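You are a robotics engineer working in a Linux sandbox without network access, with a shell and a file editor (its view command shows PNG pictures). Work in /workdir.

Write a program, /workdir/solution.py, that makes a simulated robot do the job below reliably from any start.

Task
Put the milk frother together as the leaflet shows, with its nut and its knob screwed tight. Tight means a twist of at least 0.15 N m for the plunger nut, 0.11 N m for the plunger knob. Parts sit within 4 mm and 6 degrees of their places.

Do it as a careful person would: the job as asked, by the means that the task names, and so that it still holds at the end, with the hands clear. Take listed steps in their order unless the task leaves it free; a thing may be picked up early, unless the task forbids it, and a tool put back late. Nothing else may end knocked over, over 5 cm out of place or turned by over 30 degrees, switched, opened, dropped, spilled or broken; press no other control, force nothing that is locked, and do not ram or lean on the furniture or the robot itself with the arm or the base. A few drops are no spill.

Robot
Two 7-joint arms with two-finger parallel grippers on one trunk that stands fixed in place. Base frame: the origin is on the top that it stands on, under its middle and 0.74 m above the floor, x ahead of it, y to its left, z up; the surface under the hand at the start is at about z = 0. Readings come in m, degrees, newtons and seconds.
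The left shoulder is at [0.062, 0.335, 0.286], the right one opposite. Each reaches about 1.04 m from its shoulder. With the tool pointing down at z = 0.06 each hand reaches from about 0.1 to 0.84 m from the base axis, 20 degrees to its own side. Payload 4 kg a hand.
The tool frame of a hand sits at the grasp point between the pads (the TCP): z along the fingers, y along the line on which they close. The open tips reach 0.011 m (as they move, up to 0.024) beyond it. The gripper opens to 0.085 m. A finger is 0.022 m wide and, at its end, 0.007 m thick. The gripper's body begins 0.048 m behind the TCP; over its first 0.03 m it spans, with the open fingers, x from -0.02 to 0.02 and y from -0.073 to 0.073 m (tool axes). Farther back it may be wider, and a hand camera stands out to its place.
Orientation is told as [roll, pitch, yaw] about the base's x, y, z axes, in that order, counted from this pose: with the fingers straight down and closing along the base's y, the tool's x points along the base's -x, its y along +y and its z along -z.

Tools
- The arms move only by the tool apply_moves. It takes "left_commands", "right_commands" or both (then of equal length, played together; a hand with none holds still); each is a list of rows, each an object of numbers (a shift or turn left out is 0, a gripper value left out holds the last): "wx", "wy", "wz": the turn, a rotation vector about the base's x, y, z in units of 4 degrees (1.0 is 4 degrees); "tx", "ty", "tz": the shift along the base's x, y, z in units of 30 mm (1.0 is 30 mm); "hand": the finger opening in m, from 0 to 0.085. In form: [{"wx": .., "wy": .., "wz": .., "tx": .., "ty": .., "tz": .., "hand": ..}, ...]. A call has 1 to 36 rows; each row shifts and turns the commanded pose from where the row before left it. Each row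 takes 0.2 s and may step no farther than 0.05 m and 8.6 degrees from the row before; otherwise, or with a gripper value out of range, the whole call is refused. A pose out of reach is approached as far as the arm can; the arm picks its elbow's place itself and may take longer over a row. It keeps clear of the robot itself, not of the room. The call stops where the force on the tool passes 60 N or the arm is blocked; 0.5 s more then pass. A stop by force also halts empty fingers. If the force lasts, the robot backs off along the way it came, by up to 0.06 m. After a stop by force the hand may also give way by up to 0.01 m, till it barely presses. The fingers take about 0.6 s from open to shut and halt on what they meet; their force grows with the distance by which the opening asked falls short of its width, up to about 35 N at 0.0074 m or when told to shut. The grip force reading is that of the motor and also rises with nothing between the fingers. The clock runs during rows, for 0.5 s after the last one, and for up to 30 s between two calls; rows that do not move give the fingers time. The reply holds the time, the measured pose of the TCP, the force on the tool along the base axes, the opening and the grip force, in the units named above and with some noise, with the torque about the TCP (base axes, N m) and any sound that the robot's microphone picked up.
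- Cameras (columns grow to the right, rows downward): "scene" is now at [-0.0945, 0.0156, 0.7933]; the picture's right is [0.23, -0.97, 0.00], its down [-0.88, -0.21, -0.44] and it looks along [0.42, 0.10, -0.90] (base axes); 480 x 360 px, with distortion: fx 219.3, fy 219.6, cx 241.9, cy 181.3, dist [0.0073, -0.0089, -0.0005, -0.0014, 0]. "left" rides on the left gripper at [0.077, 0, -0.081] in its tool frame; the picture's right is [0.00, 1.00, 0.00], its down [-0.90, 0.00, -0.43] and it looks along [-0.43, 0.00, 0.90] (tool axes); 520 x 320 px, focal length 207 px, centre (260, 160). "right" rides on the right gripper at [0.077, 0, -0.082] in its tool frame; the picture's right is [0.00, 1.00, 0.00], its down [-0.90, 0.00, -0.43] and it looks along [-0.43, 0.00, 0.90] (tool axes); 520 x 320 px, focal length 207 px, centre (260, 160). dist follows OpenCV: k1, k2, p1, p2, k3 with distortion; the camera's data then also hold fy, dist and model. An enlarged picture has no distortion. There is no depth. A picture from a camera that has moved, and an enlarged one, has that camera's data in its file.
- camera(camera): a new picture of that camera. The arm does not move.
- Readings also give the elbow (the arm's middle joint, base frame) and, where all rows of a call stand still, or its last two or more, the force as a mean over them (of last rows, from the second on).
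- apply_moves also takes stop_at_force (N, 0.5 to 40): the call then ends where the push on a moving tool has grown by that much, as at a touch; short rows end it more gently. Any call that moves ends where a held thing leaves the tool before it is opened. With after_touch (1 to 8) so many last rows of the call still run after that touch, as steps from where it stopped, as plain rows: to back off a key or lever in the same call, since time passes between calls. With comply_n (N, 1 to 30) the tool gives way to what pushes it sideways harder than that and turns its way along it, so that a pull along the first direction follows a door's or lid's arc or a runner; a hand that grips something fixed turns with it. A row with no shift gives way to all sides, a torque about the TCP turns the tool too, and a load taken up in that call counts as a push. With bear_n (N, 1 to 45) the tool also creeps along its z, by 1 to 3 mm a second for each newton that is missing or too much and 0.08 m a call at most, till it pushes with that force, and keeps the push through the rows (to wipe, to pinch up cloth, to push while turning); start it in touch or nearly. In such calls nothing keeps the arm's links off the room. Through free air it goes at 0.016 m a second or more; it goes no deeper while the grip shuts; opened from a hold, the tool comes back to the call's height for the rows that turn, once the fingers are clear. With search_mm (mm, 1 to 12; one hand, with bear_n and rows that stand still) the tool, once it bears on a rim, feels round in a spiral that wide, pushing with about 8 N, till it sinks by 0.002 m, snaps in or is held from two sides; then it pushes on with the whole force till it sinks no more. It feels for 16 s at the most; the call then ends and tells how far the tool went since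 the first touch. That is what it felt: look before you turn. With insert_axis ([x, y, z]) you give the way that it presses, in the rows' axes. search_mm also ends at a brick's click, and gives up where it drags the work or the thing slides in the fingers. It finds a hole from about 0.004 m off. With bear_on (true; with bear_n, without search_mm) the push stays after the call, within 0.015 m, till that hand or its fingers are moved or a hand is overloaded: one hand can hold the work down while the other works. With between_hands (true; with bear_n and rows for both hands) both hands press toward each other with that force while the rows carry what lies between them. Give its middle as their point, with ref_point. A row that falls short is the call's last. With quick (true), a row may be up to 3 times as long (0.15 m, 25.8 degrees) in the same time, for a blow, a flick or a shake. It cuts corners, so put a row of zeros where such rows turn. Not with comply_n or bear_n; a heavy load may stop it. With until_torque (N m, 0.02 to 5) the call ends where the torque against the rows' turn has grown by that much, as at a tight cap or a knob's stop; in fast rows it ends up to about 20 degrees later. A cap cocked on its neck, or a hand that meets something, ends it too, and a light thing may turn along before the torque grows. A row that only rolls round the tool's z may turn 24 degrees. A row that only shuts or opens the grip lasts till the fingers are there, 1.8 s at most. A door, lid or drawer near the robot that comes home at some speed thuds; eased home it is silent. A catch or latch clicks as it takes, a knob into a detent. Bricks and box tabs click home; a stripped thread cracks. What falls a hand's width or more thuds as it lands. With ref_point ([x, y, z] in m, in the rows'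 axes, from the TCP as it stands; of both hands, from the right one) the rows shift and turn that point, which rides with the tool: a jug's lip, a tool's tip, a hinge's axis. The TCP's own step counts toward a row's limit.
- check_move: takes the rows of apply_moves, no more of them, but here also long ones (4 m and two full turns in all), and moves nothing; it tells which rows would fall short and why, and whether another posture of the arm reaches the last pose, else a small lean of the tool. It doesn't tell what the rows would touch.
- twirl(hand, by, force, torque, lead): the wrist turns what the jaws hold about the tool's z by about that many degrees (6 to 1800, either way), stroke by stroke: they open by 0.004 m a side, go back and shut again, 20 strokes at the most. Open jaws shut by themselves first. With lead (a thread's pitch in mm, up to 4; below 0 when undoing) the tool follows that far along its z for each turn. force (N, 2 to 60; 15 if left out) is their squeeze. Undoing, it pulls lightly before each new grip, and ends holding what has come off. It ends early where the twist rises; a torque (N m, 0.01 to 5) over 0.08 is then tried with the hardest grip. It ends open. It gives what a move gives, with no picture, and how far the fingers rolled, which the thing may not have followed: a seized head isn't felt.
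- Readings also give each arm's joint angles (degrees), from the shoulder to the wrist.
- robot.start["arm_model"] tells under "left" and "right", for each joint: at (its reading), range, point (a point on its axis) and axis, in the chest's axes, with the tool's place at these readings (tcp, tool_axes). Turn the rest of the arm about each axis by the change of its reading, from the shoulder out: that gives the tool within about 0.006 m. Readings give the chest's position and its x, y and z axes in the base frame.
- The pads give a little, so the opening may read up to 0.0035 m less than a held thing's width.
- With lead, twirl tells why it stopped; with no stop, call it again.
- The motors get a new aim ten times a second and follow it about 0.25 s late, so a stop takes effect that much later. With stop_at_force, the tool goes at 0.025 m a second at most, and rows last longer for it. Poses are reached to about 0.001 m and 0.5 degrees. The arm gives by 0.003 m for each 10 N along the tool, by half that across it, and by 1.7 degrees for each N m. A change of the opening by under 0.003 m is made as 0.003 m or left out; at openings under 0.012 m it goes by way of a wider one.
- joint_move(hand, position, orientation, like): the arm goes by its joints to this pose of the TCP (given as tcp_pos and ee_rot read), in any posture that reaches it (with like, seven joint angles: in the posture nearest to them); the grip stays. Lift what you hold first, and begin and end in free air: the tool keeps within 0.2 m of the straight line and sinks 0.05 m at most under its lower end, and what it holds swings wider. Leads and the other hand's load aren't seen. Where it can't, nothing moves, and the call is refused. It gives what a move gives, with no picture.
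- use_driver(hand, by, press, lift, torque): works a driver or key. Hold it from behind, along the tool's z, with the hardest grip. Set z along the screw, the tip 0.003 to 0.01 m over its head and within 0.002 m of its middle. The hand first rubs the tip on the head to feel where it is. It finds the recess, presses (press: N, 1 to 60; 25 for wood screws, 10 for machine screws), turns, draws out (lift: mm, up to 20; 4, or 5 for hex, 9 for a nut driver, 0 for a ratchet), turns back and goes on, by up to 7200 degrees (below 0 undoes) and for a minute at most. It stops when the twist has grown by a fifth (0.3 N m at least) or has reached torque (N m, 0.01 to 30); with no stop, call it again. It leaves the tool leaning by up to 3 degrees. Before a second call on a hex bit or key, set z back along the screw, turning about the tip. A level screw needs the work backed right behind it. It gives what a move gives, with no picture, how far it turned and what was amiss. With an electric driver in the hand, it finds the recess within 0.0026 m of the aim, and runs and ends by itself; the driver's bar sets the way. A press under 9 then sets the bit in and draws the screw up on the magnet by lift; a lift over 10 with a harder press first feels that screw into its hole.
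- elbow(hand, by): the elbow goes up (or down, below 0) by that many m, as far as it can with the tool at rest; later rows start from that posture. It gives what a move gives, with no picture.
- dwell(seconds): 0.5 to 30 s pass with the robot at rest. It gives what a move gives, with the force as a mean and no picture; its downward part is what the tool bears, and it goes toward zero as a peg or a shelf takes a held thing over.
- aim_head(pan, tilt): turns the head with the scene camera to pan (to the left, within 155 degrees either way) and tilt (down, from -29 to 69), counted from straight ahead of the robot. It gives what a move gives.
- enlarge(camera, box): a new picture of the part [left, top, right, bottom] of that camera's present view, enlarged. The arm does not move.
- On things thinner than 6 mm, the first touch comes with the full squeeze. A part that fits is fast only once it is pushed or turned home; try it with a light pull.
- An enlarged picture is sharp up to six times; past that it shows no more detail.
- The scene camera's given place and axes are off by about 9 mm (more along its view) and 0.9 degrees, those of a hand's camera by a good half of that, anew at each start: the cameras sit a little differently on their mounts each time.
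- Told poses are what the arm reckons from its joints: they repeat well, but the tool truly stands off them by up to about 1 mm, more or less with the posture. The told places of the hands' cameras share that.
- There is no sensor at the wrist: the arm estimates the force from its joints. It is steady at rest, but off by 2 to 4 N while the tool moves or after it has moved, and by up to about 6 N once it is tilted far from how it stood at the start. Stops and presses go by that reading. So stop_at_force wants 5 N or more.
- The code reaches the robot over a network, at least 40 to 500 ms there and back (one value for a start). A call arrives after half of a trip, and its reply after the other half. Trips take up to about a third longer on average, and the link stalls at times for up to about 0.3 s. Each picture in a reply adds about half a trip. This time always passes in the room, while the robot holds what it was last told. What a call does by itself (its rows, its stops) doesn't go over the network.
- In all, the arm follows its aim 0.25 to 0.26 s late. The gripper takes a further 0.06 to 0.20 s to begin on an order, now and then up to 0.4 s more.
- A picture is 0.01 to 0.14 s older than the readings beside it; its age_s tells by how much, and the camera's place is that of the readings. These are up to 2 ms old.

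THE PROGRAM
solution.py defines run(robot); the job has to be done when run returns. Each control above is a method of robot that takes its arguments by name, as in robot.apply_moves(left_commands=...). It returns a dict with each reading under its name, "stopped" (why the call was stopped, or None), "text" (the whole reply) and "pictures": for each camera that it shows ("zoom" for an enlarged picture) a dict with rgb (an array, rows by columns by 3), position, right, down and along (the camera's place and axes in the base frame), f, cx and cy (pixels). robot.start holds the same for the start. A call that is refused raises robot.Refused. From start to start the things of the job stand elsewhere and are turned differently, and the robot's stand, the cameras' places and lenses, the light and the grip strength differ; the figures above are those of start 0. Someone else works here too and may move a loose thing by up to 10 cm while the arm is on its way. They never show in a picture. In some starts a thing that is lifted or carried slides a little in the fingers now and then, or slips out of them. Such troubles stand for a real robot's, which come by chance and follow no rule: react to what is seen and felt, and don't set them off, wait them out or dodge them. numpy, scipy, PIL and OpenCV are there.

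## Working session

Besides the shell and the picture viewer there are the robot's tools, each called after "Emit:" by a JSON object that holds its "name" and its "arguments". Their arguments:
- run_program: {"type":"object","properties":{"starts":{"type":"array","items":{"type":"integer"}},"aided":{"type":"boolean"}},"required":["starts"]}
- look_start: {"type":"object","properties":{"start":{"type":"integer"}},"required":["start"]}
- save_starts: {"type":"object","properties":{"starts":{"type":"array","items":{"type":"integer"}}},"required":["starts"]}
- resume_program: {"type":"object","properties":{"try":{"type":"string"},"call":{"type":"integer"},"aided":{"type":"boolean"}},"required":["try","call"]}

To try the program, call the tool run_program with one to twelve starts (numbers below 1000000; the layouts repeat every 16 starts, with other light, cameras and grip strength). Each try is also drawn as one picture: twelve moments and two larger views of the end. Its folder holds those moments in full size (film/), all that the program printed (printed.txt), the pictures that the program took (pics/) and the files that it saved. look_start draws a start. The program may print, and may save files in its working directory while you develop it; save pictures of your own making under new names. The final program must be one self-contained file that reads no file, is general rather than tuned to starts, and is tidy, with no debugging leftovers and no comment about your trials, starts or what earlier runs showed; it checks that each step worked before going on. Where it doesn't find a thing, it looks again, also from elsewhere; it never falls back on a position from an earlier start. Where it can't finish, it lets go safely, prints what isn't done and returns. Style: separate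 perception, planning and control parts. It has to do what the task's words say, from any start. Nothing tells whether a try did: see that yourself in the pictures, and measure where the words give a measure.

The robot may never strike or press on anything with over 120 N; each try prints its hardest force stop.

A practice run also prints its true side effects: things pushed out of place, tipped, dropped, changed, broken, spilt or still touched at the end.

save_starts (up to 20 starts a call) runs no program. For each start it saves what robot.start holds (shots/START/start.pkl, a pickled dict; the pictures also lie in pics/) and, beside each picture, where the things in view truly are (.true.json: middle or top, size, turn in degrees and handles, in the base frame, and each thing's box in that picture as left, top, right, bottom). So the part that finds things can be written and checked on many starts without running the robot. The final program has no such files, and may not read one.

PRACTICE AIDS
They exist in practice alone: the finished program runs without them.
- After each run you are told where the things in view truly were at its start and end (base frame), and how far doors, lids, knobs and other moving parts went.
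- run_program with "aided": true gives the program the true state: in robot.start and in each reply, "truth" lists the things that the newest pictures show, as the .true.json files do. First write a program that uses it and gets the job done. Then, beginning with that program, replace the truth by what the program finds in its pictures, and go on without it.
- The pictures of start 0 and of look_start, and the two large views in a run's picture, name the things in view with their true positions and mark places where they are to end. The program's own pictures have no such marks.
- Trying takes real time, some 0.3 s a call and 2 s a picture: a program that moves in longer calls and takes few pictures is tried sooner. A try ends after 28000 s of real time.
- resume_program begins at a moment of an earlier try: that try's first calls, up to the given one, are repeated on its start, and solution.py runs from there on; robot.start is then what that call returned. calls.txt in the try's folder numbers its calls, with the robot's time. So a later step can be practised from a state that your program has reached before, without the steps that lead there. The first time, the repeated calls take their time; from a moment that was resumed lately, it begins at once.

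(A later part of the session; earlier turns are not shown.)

```bash
cd /workdir && wc -l src/* && cat dev/build.sh && cat src/a_geometry.py src/b_parts.py
```

```text
   136 src/a_geometry.py
   102 src/b_parts.py
   167 src/c1_find.py
   112 src/c2_fit.py
    36 src/c3_jug.py
    95 src/c4_places.py
   479 src/d_planning.py
   237 src/e_control.py
   316 src/f_lookout.py
   388 src/g_job.py
  2068 total
#!/bin/bash
# build solution.py; with "trace" the development trace is appended; a second argument lists toppling tests
cd /workdir; cat src/*.py > solution.py; if [ "$1" = trace ]; then cat dev/trace.py >> solution.py; fi
if [ -n "$2" ]; then sed "s/{INJECT}/{$2}/" dev/inject.py >> solution.py; fi
python -m py_compile solution.py && rm -rf __pycache__; wc -l solution.py
"""Put a milk frother together as its leaflet shows.

Order of work: plunger into the jug; coarse sieve, spacer, fine sieve and nut onto its rod; the nut
screwed tight (for this the plunger comes out of the jug and goes back in); lid; knob screwed tight.

The file has five parts: geometry, perception, planning, control and the job itself.
Lengths are in metres, angles in degrees and forces in newtons. A pose is a 4 x 4 matrix in the
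base frame. Functions on poses and points take whole arrays of them.
"""
from contextlib import contextmanager, suppress
from dataclasses import dataclass, replace
from functools import cached_property

import cv2
import numpy as np
from scipy.linalg import block_diag
from scipy.optimize import least_squares
from scipy.spatial import ConvexHull
from scipy.spatial.distance import cdist
from scipy.spatial.transform import Rotation

# ======================================================================================
# Geometry
# ======================================================================================

UP = np.array([0.0, 0.0, 1.0])
FLAT = np.array([1.0, 1.0, 0.0])
TOOL_DOWN = np.diag([-1.0, 1.0, -1.0])


class Trouble(Exception):
    """A step did not work."""


def length(v):
    return np.linalg.norm(v, axis=-1)


def unit(v):
    v = np.asarray(v, float)
    return v / (length(v)[..., None] + 1e-12)


def dot(a, b):
    return np.sum(a * b, axis=-1)


def angle(a, b):
    return np.degrees(np.arccos(np.clip(dot(unit(a), unit(b)), -1, 1)))


def heading(azimuth):
    a = np.radians(azimuth)
    return np.stack([np.cos(a), np.sin(a), np.zeros_like(a)], -1)


def rotation(vector):
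    """Rotation matrices from rotation vectors in degrees."""
    vector = np.asarray(vector, float)
    matrices = Rotation.from_rotvec(vector.reshape(-1, 3), degrees=True).as_matrix()
    return matrices.reshape(vector.shape + (3,))


def turn_between(start, end):
    """Rotation vectors, in degrees and base axes, that take one orientation to another."""
    change = end[..., :3, :3] @ np.swapaxes(start[..., :3, :3], -1, -2)
    vectors = Rotation.from_matrix(change.reshape(-1, 3, 3)).as_rotvec(degrees=True)
    return vectors.reshape(change.shape[:-1])


def axes(z, x_hint):
    """Orientation with the given z axis and its x axis as near to the hint as may be."""
    z = unit(z)
    x = unit(x_hint - z * dot(z, x_hint)[..., None])
    return np.stack(np.broadcast_arrays(x, np.cross(z, x), z), -1)


def axes_round(z):
    """Some orientation with the given z axis."""
    return axes(z, np.eye(3)[np.argmin(np.abs(z))])


def pose(position, orientation):
    position = np.asarray(position, float)
    result = np.zeros(np.broadcast_shapes(position.shape[:-1], orientation.shape[:-2]) + (4, 4))
    result[..., :3, :3], result[..., :3, 3], result[..., 3, 3] = orientation, position, 1
    return result


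def upright(position):
    return pose(position, np.eye(3))


def origin(poses):
    return poses[..., :3, 3]


def carry(poses, points):
    """Base-frame places of points that are given in the frame of each pose."""
    return np.asarray(points) @ np.swapaxes(poses[..., :3, :3], -1, -2) + origin(poses)[..., None, :]


def shifted(poses, shift):
    return pose(origin(poses) + shift, poses[..., :3, :3])


def backed(poses, distance):
    """Tool poses drawn back along the fingers."""
    return shifted(poses, -distance * poses[..., :3, 2])


def turned(poses, vector, pivot):
    spin = rotation(vector)
    lever = (spin @ (origin(poses) - pivot)[..., None])[..., 0]
    return pose(pivot + lever, spin @ poses[..., :3, :3])


def between(start, end, count):
    """Evenly spaced poses after `start` up to `end`, along a new axis before the matrices."""
    share = np.arange(1, count + 1)[:, None] / count
    positions = origin(start)[..., None, :] + share * (origin(end) - origin(start))[..., None, :]
    spin = rotation(share * turn_between(start, end)[..., None, :])
    return pose(positions, spin @ start[..., None, :3, :3])


def route(*stations, step=0.03, turn=8.0):
    """Poses in short steps through the stations, the first station included."""
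    stations = np.broadcast_arrays(*stations)
    legs = [stations[0][..., None, :, :]]
    for start, end in zip(stations, stations[1:]):
        steps = max(length(origin(end) - origin(start)).max() / step,
                    length(turn_between(start, end)).max() / turn)
        legs.append(between(start, end, max(1, int(np.ceil(steps)))))
    return np.concatenate(legs, -3)


# The parts. Each has its own frame: the origin in the middle of its underside, z along its bore.

JUG, PLUNGER, COARSE, SPACER = 'jug', 'plunger', 'coarse sieve', 'spacer'
FINE, NUT, LID, KNOB = 'fine sieve', 'nut', 'lid', 'knob'
LOADED = 'plunger with its sieves'


@dataclass(frozen=True)
class Part:
    name: str
    drums: tuple            # cylinders that hold it: radius, bottom, top
    rings: tuple            # what tells it from afar: kind of surface, radius, height, whether it is there
    middle: float           # the height at which those rings place it
    plain: float            # the score from which those rings leave no doubt
    profile: tuple          # its outline from the bottom up: radius, height
    marks: tuple            # circles on its faces: radius, height, which way the face looks
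    grip: float = 0.0       # height of the middle of the stretch that the pads take
    reach: float = 0.0      # how far the fingertips may go below that
    width: float = 0.0      # its width there
    disc: float = 0.0       # top of the disc that the fingertips stay above
    lean: float = 4.0       # how far the hand may lean from its axis to fit it, or to right it
    tilts: tuple = ()       # at which it may come to rest, other than upright
    drops: tuple = (0, 10, 20, 30)      # tilts at which it may be put down
    slant: float = 66.0     # how far from the vertical the hand may be to put it down
    fallen: dict = None     # what differs for taking it when it has fallen over
    reversible: bool = False

    @property
    def radius(self):
        return max(drum[0] for drum in self.drums)

    @property
    def colour(self):
        return self.rings[0][0]

    def as_it_lies(self, place):
        return replace(self, **self.fallen) if self.fallen and angle(place[:3, 2], UP) > 45 else self


def sieve(name, colour):
    """One that lies on its hub is taken across its rim, turned on edge and let fall the right way up."""
    return Part(name, drums=((0.034, 0, 0.004), (0.010, 0.004, 0.011)),
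                rings=((colour, 0.031, 0.004, True), (colour, 0.006, 0.010, True), (colour, 0.042, 0, False)),
                middle=0.004, plain=0.55,
                profile=((0.0338, 0), (0.0338, 0.0034), (0.0098, 0.0034), (0.0098, 0.0107)),
                marks=((0.0288, 0.0034, 1), (0.0032, 0.011, 1), (0.0288, 0, -1), (0.0098, 0, -1), (0.0032, 0, -1)),
                grip=0.0075, reach=0.0025, width=0.020, disc=0.004, lean=37, tilts=(14, 166, 180),
                fallen=dict(grip=0.002, width=0.0676, disc=0, lean=127, drops=(55, 60, 65, 70, 180)))


def collar(name, colour, radius, height, chamfer, reach):
    return Part(name, drums=((radius, 0, height),),
                rings=((colour, 0.6 * radius, height / 2, True), ('ground', radius + 0.009, height / 2, True)),
                middle=height / 2, plain=0.75,
                profile=((radius - chamfer, 0), (radius, chamfer), (radius, height - chamfer),
                         (radius - chamfer, height)),
                marks=((0.0033, 0, -1), (0.0033, height, 1)),
                grip=height / 2, reach=reach, width=2 * radius, lean=37, tilts=(20, 40, 65, 90), reversible=True)


PARTS = {part.name: part for part in (
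    Part(JUG, drums=((0.039, 0, 0.105),),
         rings=(('grey', 0.018, 0.105, True), ('grey', 0.033, 0.105, True), ('gleam', 0.0385, 0.105, True),
                ('gleam', 0.032, 0.105, False), ('ground', 0.046, 0.105, True)),
         middle=0.105, plain=0.28, profile=(), marks=()),
    Part(PLUNGER, drums=((0.033, 0, 0.004), (0.003, 0.004, 0.150)),
         rings=(('grey', 0.031, 0.004, True), ('gleam', 0.031, 0.004, True), ('grey', 0.004, 0.004, True),
                ('ground', 0.022, 0.004, True), ('ground', 0.039, 0.004, True)),
         middle=0.004, plain=0.35, profile=((0.0327, 0), (0.0327, 0.003)), marks=((0.02885, 0.003, 1),),
         grip=0.136, reach=0.014, width=0.006, lean=25,
         fallen=dict(grip=0.09, reach=0.006, lean=95, slant=106, drops=(0, 10, 20, 101))),
    Part(LOADED, drums=((0.034, 0, 0.030), (0.013, 0.030, 0.057), (0.003, 0.057, 0.150)),
         rings=(('blue', 0.031, 0.029, True), ('blue', 0.042, 0.029, False), ('blue', 0.006, 0.029, False)),
         middle=0.029, plain=0.55, profile=((0.0338, 0.026), (0.0338, 0.0294)), marks=((0.0288, 0.0294, 1),),
         grip=0.136, reach=0.014, width=0.006, lean=12),
    sieve(COARSE, 'red'),
    collar(SPACER, 'yellow', 0.009, 0.011, chamfer=0.0006, reach=0.0035),
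    sieve(FINE, 'blue'),
    collar(NUT, 'black', 0.0128, 0.014, chamfer=0.001, reach=0.0045),
    Part(LID, drums=((0.036, 0, 0.008), (0.041, 0.008, 0.011), (0.012, 0.011, 0.027)),
         rings=(('black', 0.012, 0.011, True), ('black', 0.024, 0.011, True), ('black', 0.034, 0.011, True),
                ('gleam', 0.042, 0.011, False), ('ground', 0.048, 0.011, True)),
         middle=0.011, plain=0.65, profile=((0.041, 0.008), (0.041, 0.0108), (0.0117, 0.0145), (0.0117, 0.0265)),
         marks=((0.0038, 0.027, 1),), grip=0.021, reach=0.0055, width=0.024, disc=0.0145, lean=37, tilts=(14,)),
    Part(KNOB, drums=((0.015, 0, 0.026),), rings=(('wood', 0.004, 0.011, True), ('wood', 0.010, 0.011, True)),
         middle=0.012, plain=0.48,
         profile=((0.009, 0), (0.0135, 0.0048), (0.015, 0.012), (0.0135, 0.020), (0.0085, 0.0248), (0.0005, 0.026)),
         marks=((0.0033, 0, -1),), grip=0.012, reach=0.008, width=0.030, tilts=(47, 78, 101, 136, 172),
         drops=(0, 10, 20, 30, 60, 90)))}
ROD_END = replace(PARTS[PLUNGER], middle=0.150, profile=((0.003, 0.138), (0.003, 0.148), (0.002, 0.150)), marks=())
TOPPLED = replace(PARTS[PLUNGER], middle=0.075, profile=PARTS[PLUNGER].profile + ((0.003, 0.003), (0.003, 0.150)))
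LID_FLANGE = replace(PARTS[LID], profile=PARTS[LID].profile[:2], marks=())
ROD_LENGTH = 0.150
SEATS = {COARSE: 0.004, SPACER: 0.015, FINE: 0.026, NUT: 0.037, LID: 0.093, KNOB: 0.139}     # up the plunger
NUT_THREAD = 0.006          # how far above its seat the nut meets its thread
MESH_PITCH = 0.0019         # of the fine sieve
BOARD_TOP = 0.010
JUG_FLOOR = 0.004
RIM_RADIUS = 0.03847
RIM_HEIGHT = 0.105
HANDLE = (0.056, 0.022, 0.015, 0.100)       # distance from the jug's axis, radius, bottom, top
```

```bash
cd /workdir && cat src/d_planning.py
```

```text
# ======================================================================================
# Planning
# ======================================================================================

SIDES = ('left', 'right')
FINGERTIP, OPEN_FINGERTIP = 0.024, 0.011    # beyond the TCP, with the fingers nearly shut and wide open
PAD_HALF_WIDTH = 0.011
FINGER_ROOM = 0.02          # how much wider than a part the fingers open
READY = 0.085               # how far back from a part the hand looks at it
ROD_IN_VIEW = (0.035, 0.04, 0.11)       # where, in the tool frame, no held part hides the rod's tip
WRENCH_SLOPE, WRENCH_TURN = 32.0, 25.0  # of the hand that takes the nut from the side
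WRIST_END = 162.0           # strokes of the wrist go from minus this to plus this
TRAVEL_HEIGHT = 0.24
CEILING = 0.775             # shelves may hang above this
JOINT_SPEED = 17.0
IMPOSSIBLE = 500.0          # plans are costed in seconds; this much rules one out
MAST = [(0, 0, 0.02, 0.06), (0, 0, 0.06, 0.055)] + [
    (-0.125 * (z - 0.1), 0, z, 0.035) for z in np.arange(0.1, 0.85, 0.04)]


def hand_balls(opening):
    """Balls (x, y, z, radius in the tool frame) that fill the hand and wrist."""
    y = opening / 2
    tips = [(x, s * (y + 0.005), 0.016, 0.008) for x in (-0.004, 0.004) for s in (-1, 1)]
    fingers = [(0, s * (y + out), z, radius) for s in (-1, 1)
               for out, z, radius in ((0.007, -0.002, 0.012), (0.016, -0.025, 0.017))]
    body = [(0, across, -0.062, 0.022) for across in (-0.052, -0.026, 0, 0.026, 0.052)]
    camera = [(0.078, 0, -0.092, 0.024)] + [(0.055, s, -0.15, 0.024) for s in (-0.025, 0.025)]
    wrist = [(0, 0, -z, radius) for z, radius in ((0.108, 0.042), (0.15, 0.048), (0.19, 0.048), (0.23, 0.048),
                                                  (0.27, 0.058), (0.31, 0.058))]
    return np.array(tips + fingers + body + camera + wrist)


def rolling(balls):
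    """Balls that cover these at any roll of the tool."""
    rolls = pose(0 * UP, rotation(np.arange(60, 360, 60)[:, None] * UP))
    return np.concatenate([balls, *balls_at(rolls, balls[length(balls[:, :2]) > 0.04])])


def straight_grasp(part):
    """The pose in the tool frame of a part that is held along its axis."""
    return pose((FINGERTIP - part.reach + part.grip) * UP, TOOL_DOWN)


def held_balls(part, grasp):
    """The hand's balls, and small ones on the outside of a part that has this pose in the tool frame."""
    points = [radius * heading(bearing) + height * UP
              for radius, bottom, top in part.drums for height in np.arange(bottom, top, 0.05)
              for bearing in np.arange(0, 360, 45 if radius > 0.02 else 120)]
    return np.r_[hand_balls(part.width), np.c_[carry(grasp, points), np.full(len(points), 0.002)]]


def balls_at(poses, balls):
    centres = carry(poses, balls[:, :3])
    return np.concatenate([centres, np.broadcast_to(balls[:, 3:], centres.shape[:-1] + (1,))], -1)


def gap(balls, others):
    """Least distance from each set of balls to the others."""
    row = balls.reshape(-1, 4)
    pieces = np.array_split(row, 1 + len(row) * len(others) // 500_000)
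    nearest = np.concatenate([(cdist(piece[:, :3], others[:, :3]) - others[:, 3]).min(1) for piece in pieces])
    return (nearest - row[:, 3]).reshape(balls.shape[:-1]).min(-1)


def shortfall(room, wanted, least=0.0):
    """The cost of having less room than is wanted."""
    share = np.clip((wanted - room) / (wanted - least), 0, None)
    return 20 * share ** 2 + IMPOSSIBLE * (share > 1)


def outside_box(excess):
    """Signed distance to a box or drum, from how far a point is beyond each pair of its faces."""
    return length(np.maximum(excess, 0)) + np.minimum(excess.max(-1), 0)


class Chain:
    """The kinematics of one arm."""

    def __init__(self, start, side):
        model = start['arm_model'][side]
        chest = pose(start['chest position'], np.array(start['chest axes']).T)
        self.at, self.limits = np.array(model['at']), np.array(model['range'])
        self.points = carry(chest, model['point'])
        self.axes = unit(model['axis']) @ chest[:3, :3].T
        self.tool = chest @ pose(model['tcp'], np.array(model['tool_axes']).T)
        self.foot = self.points[0] * FLAT
        self.column = np.array([(*self.foot[:2], z, 0.055) for z in np.linspace(0.03, self.points[1, 2], 7)])

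    def forward(self, joints):
        """Tool poses, joint places and joint axes for these joint angles."""
        spins = rotation((joints - self.at)[..., None] * self.axes)
        steps = pose(self.points - (spins @ self.points[..., None])[..., 0], spins)
        link, points, directions = np.eye(4), [], []
        for index in range(7):
            link = link @ steps[..., index, :, :]
            points.append(link[..., :3, :3] @ self.points[index] + origin(link))
            directions.append(link[..., :3, :3] @ self.axes[index])
        return link @ self.tool, np.stack(points, -2), np.stack(directions, -2)

    def inverse(self, targets, joints, rounds, moving=1.0):
        """The least change of the moving joints that reaches the targets, and whether it does."""
        for _ in range(rounds):
            tools, points, directions = self.forward(joints)
            miss = np.concatenate([origin(targets) - origin(tools),
                                   0.3 * np.radians(turn_between(tools, targets))], -1)
            sweep = np.cross(directions, origin(tools)[..., None, :] - points)
            effect = np.swapaxes(np.concatenate([sweep, 0.3 * directions], -1), -1, -2) * moving
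            back = np.swapaxes(effect, -1, -2)
            step = (back @ np.linalg.solve(effect @ back + 1e-4 * np.eye(6), miss[..., None]))[..., 0]
            joints = joints + np.degrees(step) / np.maximum(1, 2 * np.abs(step).max(-1, keepdims=True))
        return joints, length(miss) < 0.002

    def postures(self, targets, swivels, present):
        """Postures that reach the targets, elbow up or like the present one, each with its target's index."""
        wrists = origin(backed(targets, 0.31)) - self.foot
        bearings = np.degrees(np.arctan2(wrists[:, 1], wrists[:, 0])) * self.axes[0, 2]
        seeds = np.array([(-swivel, 20, swivel, 100, 0, bend, roll)
                          for swivel in swivels for bend in (60, -50) for roll in (-90, 90)], float)
        index = np.repeat(np.arange(len(targets)), len(seeds))
        joints = np.tile(seeds, (len(targets), 1))
        joints[:, 0] += bearings[index]
        if abs(present[2]) > 20:
            index, joints = np.r_[index, :len(targets)], np.r_[joints, [present] * len(targets)]
        joints, reached = self.inverse(targets[index], joints, 20, np.array([1, 1, 0, 1, 1, 1, 1]))
        joints = (joints + 180) % 360 - 180
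        good = reached & (self.slack(joints) > 0) & (np.abs(joints[:, 0]) < 150)
        _, first = np.unique(np.c_[index, np.round(joints / 5)][good], axis=0, return_index=True)
        return joints[good][first], index[good][first]

    def follow(self, routes, joints):
        """The postures that the arm goes through along each route, and whether it gets through."""
        path, through = [], True
        for stage in range(routes.shape[-3]):
            joints, reached = self.inverse(routes[..., stage, :, :], joints, 3)
            path.append(joints)
            through = through & reached
        return np.stack(path, -2), through

    def wrist(self, joints):
        """The last joint's angle, counted about the tool's z."""
        return joints[..., 6] * np.sign(dot(self.axes[6], self.tool[:3, 2]))

    def strokes(self, tool, joints):
        """The postures that the arm goes through as its wrist turns a downward tool from end to end."""
        joints = self.inverse(tool, joints, 10)[0]
        turns = np.linspace(0, self.wrist(joints) + np.array([-WRIST_END, WRIST_END]), 20).T
        return self.follow(turned(tool, turns[..., None] * UP, origin(tool)), np.stack([joints] * 2))[0].reshape(-1, 7)

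    def slack(self, joints):
        """Degrees left to the nearest joint limit, straight elbow or straight wrist."""
        limits = np.minimum(joints - self.limits[:, 0], self.limits[:, 1] - joints).min(-1)
        return np.minimum(limits, np.minimum(joints[..., 3] - 12, np.abs(joints[..., 5]) - 8))

    def balls(self, joints, hand):
        """Balls that fill the hand, the forearm and the upper arm."""
        tools, points, _ = self.forward(joints)
        shoulder, elbow, wrist = points[..., 1, :], points[..., 3, :], points[..., 5, :]
        links = [end + share * (elbow - end) for end in (wrist, shoulder) for share in np.linspace(0.15, 1, 6)]
        links = np.stack(links, -2)
        links = np.concatenate([links, np.full(links.shape[:-1] + (1,), 0.055)], -1)
        return np.concatenate([balls_at(tools, hand), links], -2)


class Scene:
    """What is known of the table: the loose things, the board and the big things at the back."""

    def __init__(self):
        self.things = {}
        self.board = self.backdrop = self.walls = None

    def lay_out(self, board, backdrop, robot):
        """No wall stands between the bare stretches of the table and the robot's balls."""
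        self.board, self.backdrop = board, backdrop
        beside = robot[:, None, :3] + (robot[:, None, 3:] + 0.06) * heading(np.arange(0, 360, 45))
        self.walls = ConvexHull(np.r_[backdrop.bare, beside.reshape(-1, 3)][:, :2]).equations

    def off_board(self, points):
        """Signed distance to the board's outline, positive beside it."""
        local = (points - origin(self.board.place)) @ self.board.place[:3, :2]
        return outside_box(np.abs(local) - self.board.half_size)

    def ground(self, points):
        return BOARD_TOP * (self.off_board(points) < 0)

    def room_to_things(self, balls, ignore=()):
        points, room = balls[..., :3], np.ones(balls.shape[:-1])
        for name, place in self.things.items():
            if name in ignore:
                continue
            drums = [(0, *drum) for drum in PARTS[name].drums] + [HANDLE] * (name == JUG)
            local = (points - origin(place)) @ place[:3, :3]
            for offset, radius, bottom, top in drums:
                excess = np.stack([np.hypot(local[..., 0] - offset, local[..., 1]) - radius,
                                   np.abs(local[..., 2] - (bottom + top) / 2) - (top - bottom) / 2], -1)
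                room = np.minimum(room, outside_box(excess))
        return (room - balls[..., 3]).min(-1)

    def room_to_backdrop(self, balls):
        """The leaflet, and whatever else hides much of the table, is taken to lean back from its foot."""
        height = balls[..., 2]
        room = np.maximum(0.49 * height - 0.87 * self.backdrop.depth(balls), height - 0.28)
        return (room - 1.4 * balls[..., 3]).min(-1)

    def room_to_walls(self, balls):
        return -(balls[..., :2] @ self.walls[:, :2].T + self.walls[:, 2] + balls[..., 3:]).max((-1, -2))

    def risk(self, balls, ignore=()):
        """The cost of passing through these sets of balls, one path for each leading index."""
        bulk = balls[..., balls.reshape(-1, *balls.shape[-2:])[0, :, 3] > 0.01, :]
        cost = shortfall(self.room_to_things(balls, ignore).min(-1), 0.02, -0.002)
        cost += shortfall((bulk[..., 2] - bulk[..., 3] - self.ground(bulk[..., :3])).min((-1, -2)), 0.008, -0.004)
        cost += shortfall(CEILING - (bulk[..., 2] + bulk[..., 3]).max((-1, -2)), 0.012)
        cost += shortfall(self.room_to_backdrop(bulk).min(-1), 0.03, -0.015)
        cost += shortfall(gap(balls, np.array(MAST)).min(-1), 0.03, -0.005)
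        return cost + shortfall(self.room_to_walls(bulk).min(-1), 0.055, 0.02)


def spun_round(tools, pivots, step=15):
    """Tool poses at every turn about the vertical through their pivots, along a new first axis."""
    turns = np.arange(0, 360, step)[:, None] * UP
    return turned(tools, turns.reshape(-1, *(1,) * (tools.ndim - 2), 3), pivots)


def aimed(tools, point, spot):
    """Tool poses shifted so that the point lies at that spot of the tool's frame."""
    return shifted(tools, point - carry(tools, [spot])[..., 0, :])


def raised(tools, name=None):
    """Tool poses lifted to where the hand, with that part in it, passes over everything."""
    height = TRAVEL_HEIGHT + 0.07 * (name in (PLUNGER, LOADED))
    return shifted(tools, np.maximum(height - origin(tools)[..., 2:], 0) * UP)


def total_cost(plans):
    return sum(plan.cost for plan in plans)


def grasps(part, place, floor):
    """Tool poses that take a part across its axis, how far each leans from it, and how shallow it is."""
    axis = place[:3, 2]
    level = np.cross(UP, axis) if abs(axis[2]) < 0.9999 else np.array([0.0, 1.0, 0.0])
    facing = axes(-axis, np.cross(axis, level))
    spin, lean = (grid.ravel() for grid in np.meshgrid(np.arange(0, 360, 15), np.arange(-180, 180, 5)))
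    frames = facing @ rotation(spin[:, None] * UP) @ rotation(lean[:, None] * [0, 1, 0])
    x, y, z = np.moveaxis(frames, -1, 0)
    lean = np.minimum(np.abs(lean), 180 - np.abs(lean)) if part.reversible else np.abs(lean)

    # A slanted pad takes the part nearer to its low corner, which stays off the floor or the disc.
    centre = origin(place) + part.grip * axis
    normal, depth = (axis, part.grip - part.disc) if part.disc else (UP, centre[2] - floor - 0.0005)
    aside = np.clip(0.012 * (x @ normal), -0.006, 0.006)
    sag = (PAD_HALF_WIDTH - np.abs(aside)) * np.abs(x @ normal) + (part.width / 2 + 0.012) * np.abs(y @ normal)
    reach = np.minimum(np.maximum(part.reach, 0.0001 * lean),
                       (depth - 0.001 - sag) / np.maximum(-z @ normal, 0.1))
    fingertip = np.interp(part.width, (0.05, 0.085), (FINGERTIP, OPEN_FINGERTIP))
    tools = pose(centre + aside[:, None] * x + (reach - fingertip)[:, None] * z, frames)
    usable = (angle(z, -UP) < 68) & (reach > -0.0006) & ((lean > 15) | (lean % 10 == 0))
    if part.disc:
        usable &= lean <= 35
    return tools[usable], lean[usable], np.maximum(part.reach - reach, 0)[usable]


@dataclass
class Plan:
    side: str
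    stations: np.ndarray    # the poses that the tool goes through
    joints: np.ndarray      # the posture at the first of them
    via: np.ndarray         # a posture on the way there, or None
    swept: np.ndarray       # balls that cover the arm on its way there and along the route
    cost: float


class Planner:
    """Chooses where and how the arms go, from their present postures."""

    def __init__(self, scene, arms):
        self.scene, self.arms = scene, arms

    def other(self, side):
        return self.arms['left' if side == 'right' else 'right']

    def transfers(self, side, ends, hand, ignore, past):
        """Ways by the joints to each of these postures: straight, shoulder first and shoulder last.

        Returns, for each way, the posture halfway, the swept balls and the cost.
        """
        chain, joints, shoulder = self.arms[side].chain, self.arms[side].joints, np.arange(7) == 0
        vias = np.stack([(joints + ends) / 2, np.where(shoulder, ends, joints), np.where(shoulder, joints, ends)], 1)
        corners, share = vias[:, :, None], np.linspace(0.2, 1, 5)[:, None]
        legs = [joints + share * (corners - joints), corners + share * (ends[:, None, None] - corners)]
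        swept = chain.balls(np.concatenate(legs, 2), hand)
        costs = (self.scene.risk(swept, ignore) + [0, 6, 6]
                 + shortfall(self.scene.room_to_things(swept).min(-1), 0.025, 0.005)
                 + shortfall(gap(swept, self.other(side).chain.column).min(-1), 0.07, 0.04))
        return vias, swept, costs + (shortfall(gap(swept, self.other(side).balls()).min(-1), 0.05) if past else 0)

    def cheapest(self, sides, stations, costs, hand, ignore=(), swivels=(0,), extra=None, past=False):
        """The best of many routes, for one of these arms that goes by its joints to the route's start.

        `extra` adds costs by first postures and swept balls. With `past`, the other arm stays where it is.
        """
        stations = np.stack(np.broadcast_arrays(*stations)).reshape(len(stations), -1, 4, 4)
        if stations.shape[1] == 0:
            return None
        routes = route(*stations)
        balls = balls_at(routes, hand)
        costs = np.ravel(costs) + self.scene.risk(balls, ignore)
        plans = []
        for side in sides:
            chain, joints, column = self.arms[side].chain, self.arms[side].joints, self.other(side).chain.column
            rough = (costs + shortfall(gap(balls, chain.column).min(-1), 0.06, 0.025)
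                     + shortfall(gap(balls, column).min(-1), 0.09, 0.04))
            short = np.argsort(rough)[:min(150, np.sum(rough < IMPOSSIBLE))]
            starts, index = chain.postures(routes[short, 0], swivels, joints) if len(short) else ([], [])
            if not len(index):
                continue
            index = short[index]
            paths, through = chain.follow(routes[index], starts)
            swept = chain.balls(paths, hand)
            totals = (rough[index] + self.scene.risk(swept, ignore) + IMPOSSIBLE * ~through
                      + shortfall(gap(swept, column).min(-1), 0.07, 0.04)
                      + shortfall(chain.slack(paths).min(-1), 14, 2)
                      + np.abs(starts - joints).max(-1) / JOINT_SPEED + np.abs(starts[:, 2]) / 30
                      + (0 if extra is None else extra(starts, swept)))
            few = np.argsort(totals)[:24]
            vias, swings, tolls = self.transfers(side, starts[few], hand, ignore, past)
            rank, way = np.unravel_index(np.argmin(totals[few, None] + tolls), tolls.shape)
            best = few[rank]
            plans.append(Plan(side, stations[:, index[best]], starts[best], vias[rank, way] if way else None,
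                              np.r_[swings[rank, way], swept[best]].reshape(-1, 4), totals[best] + tolls[rank, way]))
        return min((plan for plan in plans if plan.cost < IMPOSSIBLE), key=lambda plan: plan.cost, default=None)

    def rest(self, side, avoid):
        """A place, high up and near the arm's own foot, where it waits clear of the given balls."""
        foot, hand = self.arms[side].chain.foot, hand_balls(self.arms[side].opening)
        places = np.array([foot + reach * heading(np.sign(foot[1]) * bearing) + height * UP
                           for bearing in (-50, -30, -10, 15, 35) for reach in (0.27, 0.36) for height in (0.3, 0.36)])
        return self.cheapest([side], [spun_round(pose(places, TOOL_DOWN), places, 60)], 0, hand, past=True,
                             extra=lambda _, swept: shortfall(gap(swept[:, -1], avoid), 0.13, 0.01))

    def look(self, sides, point, height):
        """A pose at that height from which the hand's camera looks down on a point."""
        tools = np.stack([aimed(pose(point, TOOL_DOWN), point, (ahead, 0, height - point[2]))
                          for ahead in (0.05, -0.02, -0.1)])
        return self.cheapest(sides, [spun_round(tools, point, 30)], np.tile([0, 1, 5], 12), hand_balls(0.085))

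    def peer(self, sides):
        """A pose from which an empty hand looks down into the jug."""
        tip = origin(self.scene.things[JUG]) + (JUG_FLOOR + ROD_LENGTH) * UP
        return self.cheapest(sides, [spun_round(aimed(pose(tip, TOOL_DOWN), tip, ROD_IN_VIEW), tip, 30)], 0,
                             hand_balls(0.085))

    def calibration(self, side):
        """Poses from which the hand's camera sees the jug's rim from several sides and distances."""
        rim = origin(self.scene.things[JUG]) + RIM_HEIGHT * UP
        stations = [spun_round(aimed(pose(rim, rotation(yaw * UP) @ TOOL_DOWN), rim, spot), rim)
                    for yaw, *spot in ((0, 0.04, 0, 0.185), (30, 0.06, 0, 0.1), (80, 0.04, 0.07, 0.1),
                                       (130, 0.04, -0.07, 0.1), (170, 0.04, 0, 0.155))]
        return self.cheapest([side], stations, 0, hand_balls(0.085))

    def pick(self, sides, name, place, near=None):
        """Stations: above the part, ready to take it, at it. With `near`, the hand is about ready at that pose."""
        part = PARTS[name].as_it_lies(place)
        on_table = origin(place)[2] + lowest(part, place[:3, 2]) < BOARD_TOP / 2
        tools, lean, shallow = grasps(part, place, 0 if on_table else BOARD_TOP)
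        ready, hand = backed(tools, READY), hand_balls(part.width + FINGER_ROOM)
        tips = balls_at(tools, hand[:4])
        low = tips[..., 2] - tips[..., 3] < BOARD_TOP
        over_edge = low * np.clip(0.012 - self.scene.off_board(tips[..., :3]), 0, None)
        costs = (lean / 3 + (15 if part is PARTS[name] else 150) * (lean > part.lean)
                 + 1000 * shallow + 2000 * on_table * over_edge.max(-1))
        if near is not None:
            costs += IMPOSSIBLE * ((length(turn_between(near, ready)) > 32)
                                   | (length(origin(near) - origin(ready)) > 0.05))
        return self.cheapest(sides, [raised(ready, name), ready, tools], costs, hand,
                             (name, PLUNGER) if name == LOADED else (name,))

    def free_spots(self, reach):
        """Level places up to so far along the board that have room for a part, the roomiest first."""
        spots = carry(self.scene.board.place, [(along, across, 0) for along in np.arange(-reach, reach + 0.01, 0.03)
                                               for across in (-0.06, 0, 0.06)])
        spots = spots[np.abs(self.scene.off_board(spots) - 0.01) > 0.048]
        spots[:, 2] = self.scene.ground(spots)
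        room = self.scene.room_to_things(np.c_[spots + 0.005 * UP, np.zeros(len(spots))][:, None], (LOADED,))
        return spots[np.argsort(-room)[:np.sum(room > 0.05)]]

    def set_down(self, side, part, grasp, spots):
        """Stations: above a spot, the held part on it as upright as the hand allows, the hand drawn back."""
        tool = np.linalg.inv(grasp)
        lean = angle(tool[:3, 2], -UP)
        tilts = np.array([tilt for tilt in part.drops if lean - part.slant < tilt <= lean or tilt > 100])
        frames = rotation(tilts[:, None] * unit(np.cross(UP, tool[:3, 2]) + 1e-6 * FLAT))
        places = pose(spots[:, None] - lowest(part, frames[..., 2])[:, None] * UP, frames)
        tools = spun_round(places @ tool, origin(places), 20)
        stations = [raised(tools, part.name), tools, raised(backed(tools, READY), part.name)]
        costs = np.broadcast_to(tilts * (1 + (tilts > 25)), tools.shape[:-2])
        return self.cheapest([side], stations, costs, held_balls(part, grasp), (part.name,))

    def fitting(self, side, part, grasp):
        """Stations: where the camera sees past the held part to the jug, the part over its place, the part in it."""
        jug = origin(self.scene.things[JUG])
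        if part.name in (PLUNGER, LOADED):
            mouth, spot, depth = jug + RIM_HEIGHT * UP, (0.05, 0.08, 0.2), RIM_HEIGHT - JUG_FLOOR
        else:
            mouth, spot, depth = jug + (JUG_FLOOR + ROD_LENGTH) * UP, ROD_IN_VIEW, 0.005 if part.name == KNOB else 0.06
        tools = spun_round(upright(mouth) @ np.linalg.inv(grasp), mouth)
        hand = held_balls(part, grasp)
        stations = [aimed(tools, mouth, spot), shifted(tools, 0.02 * UP), shifted(tools, -depth * UP)]
        if part.name == KNOB:
            return self.cheapest_for_strokes(side, stations, hand, (JUG, PLUNGER))
        return self.cheapest([side], stations, 0, hand, (JUG, PLUNGER))

    def fitters(self, part):
        """The arms that get at the jug well with a part that they hold straight."""
        plans = list(filter(None, (self.fitting(side, part, straight_grasp(part)) for side in self.arms)))
        return [plan.side for plan in plans if plan.cost < min(plan.cost for plan in plans) + 20]

    def cheapest_for_strokes(self, side, stations, hand, ignore, past=False):
        """The best route for an arm whose wrist then goes to and fro, which also swings the elbow."""
        plan = self.cheapest([side], stations, 0, rolling(hand), ignore, past=past,
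                             extra=lambda starts, _: np.abs(starts[:, 6]) / 8)
        if plan is None:
            return None
        chain = self.arms[side].chain
        swept = chain.balls(chain.strokes(plan.stations[-1], plan.joints), hand)
        cost = plan.cost + self.scene.risk(swept, ignore)
        return replace(plan, swept=np.r_[plan.swept, swept.reshape(-1, 4)], cost=cost) if cost < IMPOSSIBLE else None

    def twirl(self, side, foot, past=False):
        """Stations for a hand that turns the rod from above: over it, at it."""
        tools = spun_round(pose(foot + (ROD_LENGTH - 0.004) * UP, TOOL_DOWN), foot, 60)
        return self.cheapest_for_strokes(side, [shifted(tools, 0.11 * UP), tools], hand_balls(0.02), (LOADED,), past)

    def wrench(self, top, foot):
        """Stations for the other hand, which comes from the side to the nut, turns it and leaves."""
        chain, hand = self.arms[top.side].chain, rolling(hand_balls(0.02))
        waiting, working = (chain.balls(chain.inverse(tool, top.joints, 10)[0], hand) for tool in top.stations)
        elbows = chain.balls(chain.strokes(top.stations[-1], top.joints)[4::5], hand[:0])
        working = np.r_[working, elbows.reshape(-1, 4)]

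        def crowding(_, swept):
            low = swept[..., 0, 2] < 0.1
            return shortfall(np.where(low, gap(swept, working), gap(swept, waiting)).min(-1), 0.04, 0.015)

        nut = foot + (SEATS[NUT] + NUT_THREAD + PARTS[NUT].grip + 0.002) * UP
        level = axes(heading(0.0) * np.cos(np.radians(WRENCH_SLOPE)) - UP * np.sin(np.radians(WRENCH_SLOPE)), -UP)
        tools = spun_round(backed(pose(nut, level), FINGERTIP - 0.007), nut, 5)
        ready, ends = backed(tools, 0.06), turned(tools, -WRENCH_TURN * UP, nut)
        stations = [raised(backed(tools, 0.13)), ready, tools, between(tools, ends, 2)[:, 0], ends, tools, ready]
        return self.cheapest([self.other(top.side).side], stations, 0, hand_balls(PARTS[NUT].width + FINGER_ROOM),
                             (LOADED,), (-50, -25, 0, 25, 50), crowding)

    def two_hands(self, foot):
        """Plans for a hand on the rod and a hand on the nut, with the plunger standing there."""
        tops = [self.twirl(side, foot) for side in self.arms]
        pairs = [(top, self.wrench(top, foot)) for top in tops if top is not None]
        return min((pair for pair in pairs if pair[1] is not None), key=total_cost, default=None)

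    def workplace(self, place):
        """An arm to carry the plunger from that place, and a spot where both hands get at it well."""
        picks = list(filter(None, (self.pick([side], LOADED, place) for side in self.arms)))
        best, least = None, np.inf
        for spot in sorted(self.free_spots(0.3), key=lambda spot: -spot[2]):
            pair = self.two_hands(spot)
            work = np.inf if pair is None else total_cost(pair) + 10 * (spot[2] < BOARD_TOP)
            for pick in picks if work < least else ():
                tools = spun_round(shifted(pick.stations[-1], spot - origin(place)), spot, 20)
                put = self.cheapest([pick.side], [raised(tools, LOADED), tools], 0, hand_balls(0.02), (LOADED,))
                if put is not None and work + pick.cost + put.cost < least:
                    best, least = (pick.side, spot), work + pick.cost + put.cost
            if least < 25:
                break
        if best is None:
            raise Trouble('there is no room to screw the nut down')
        return best
```

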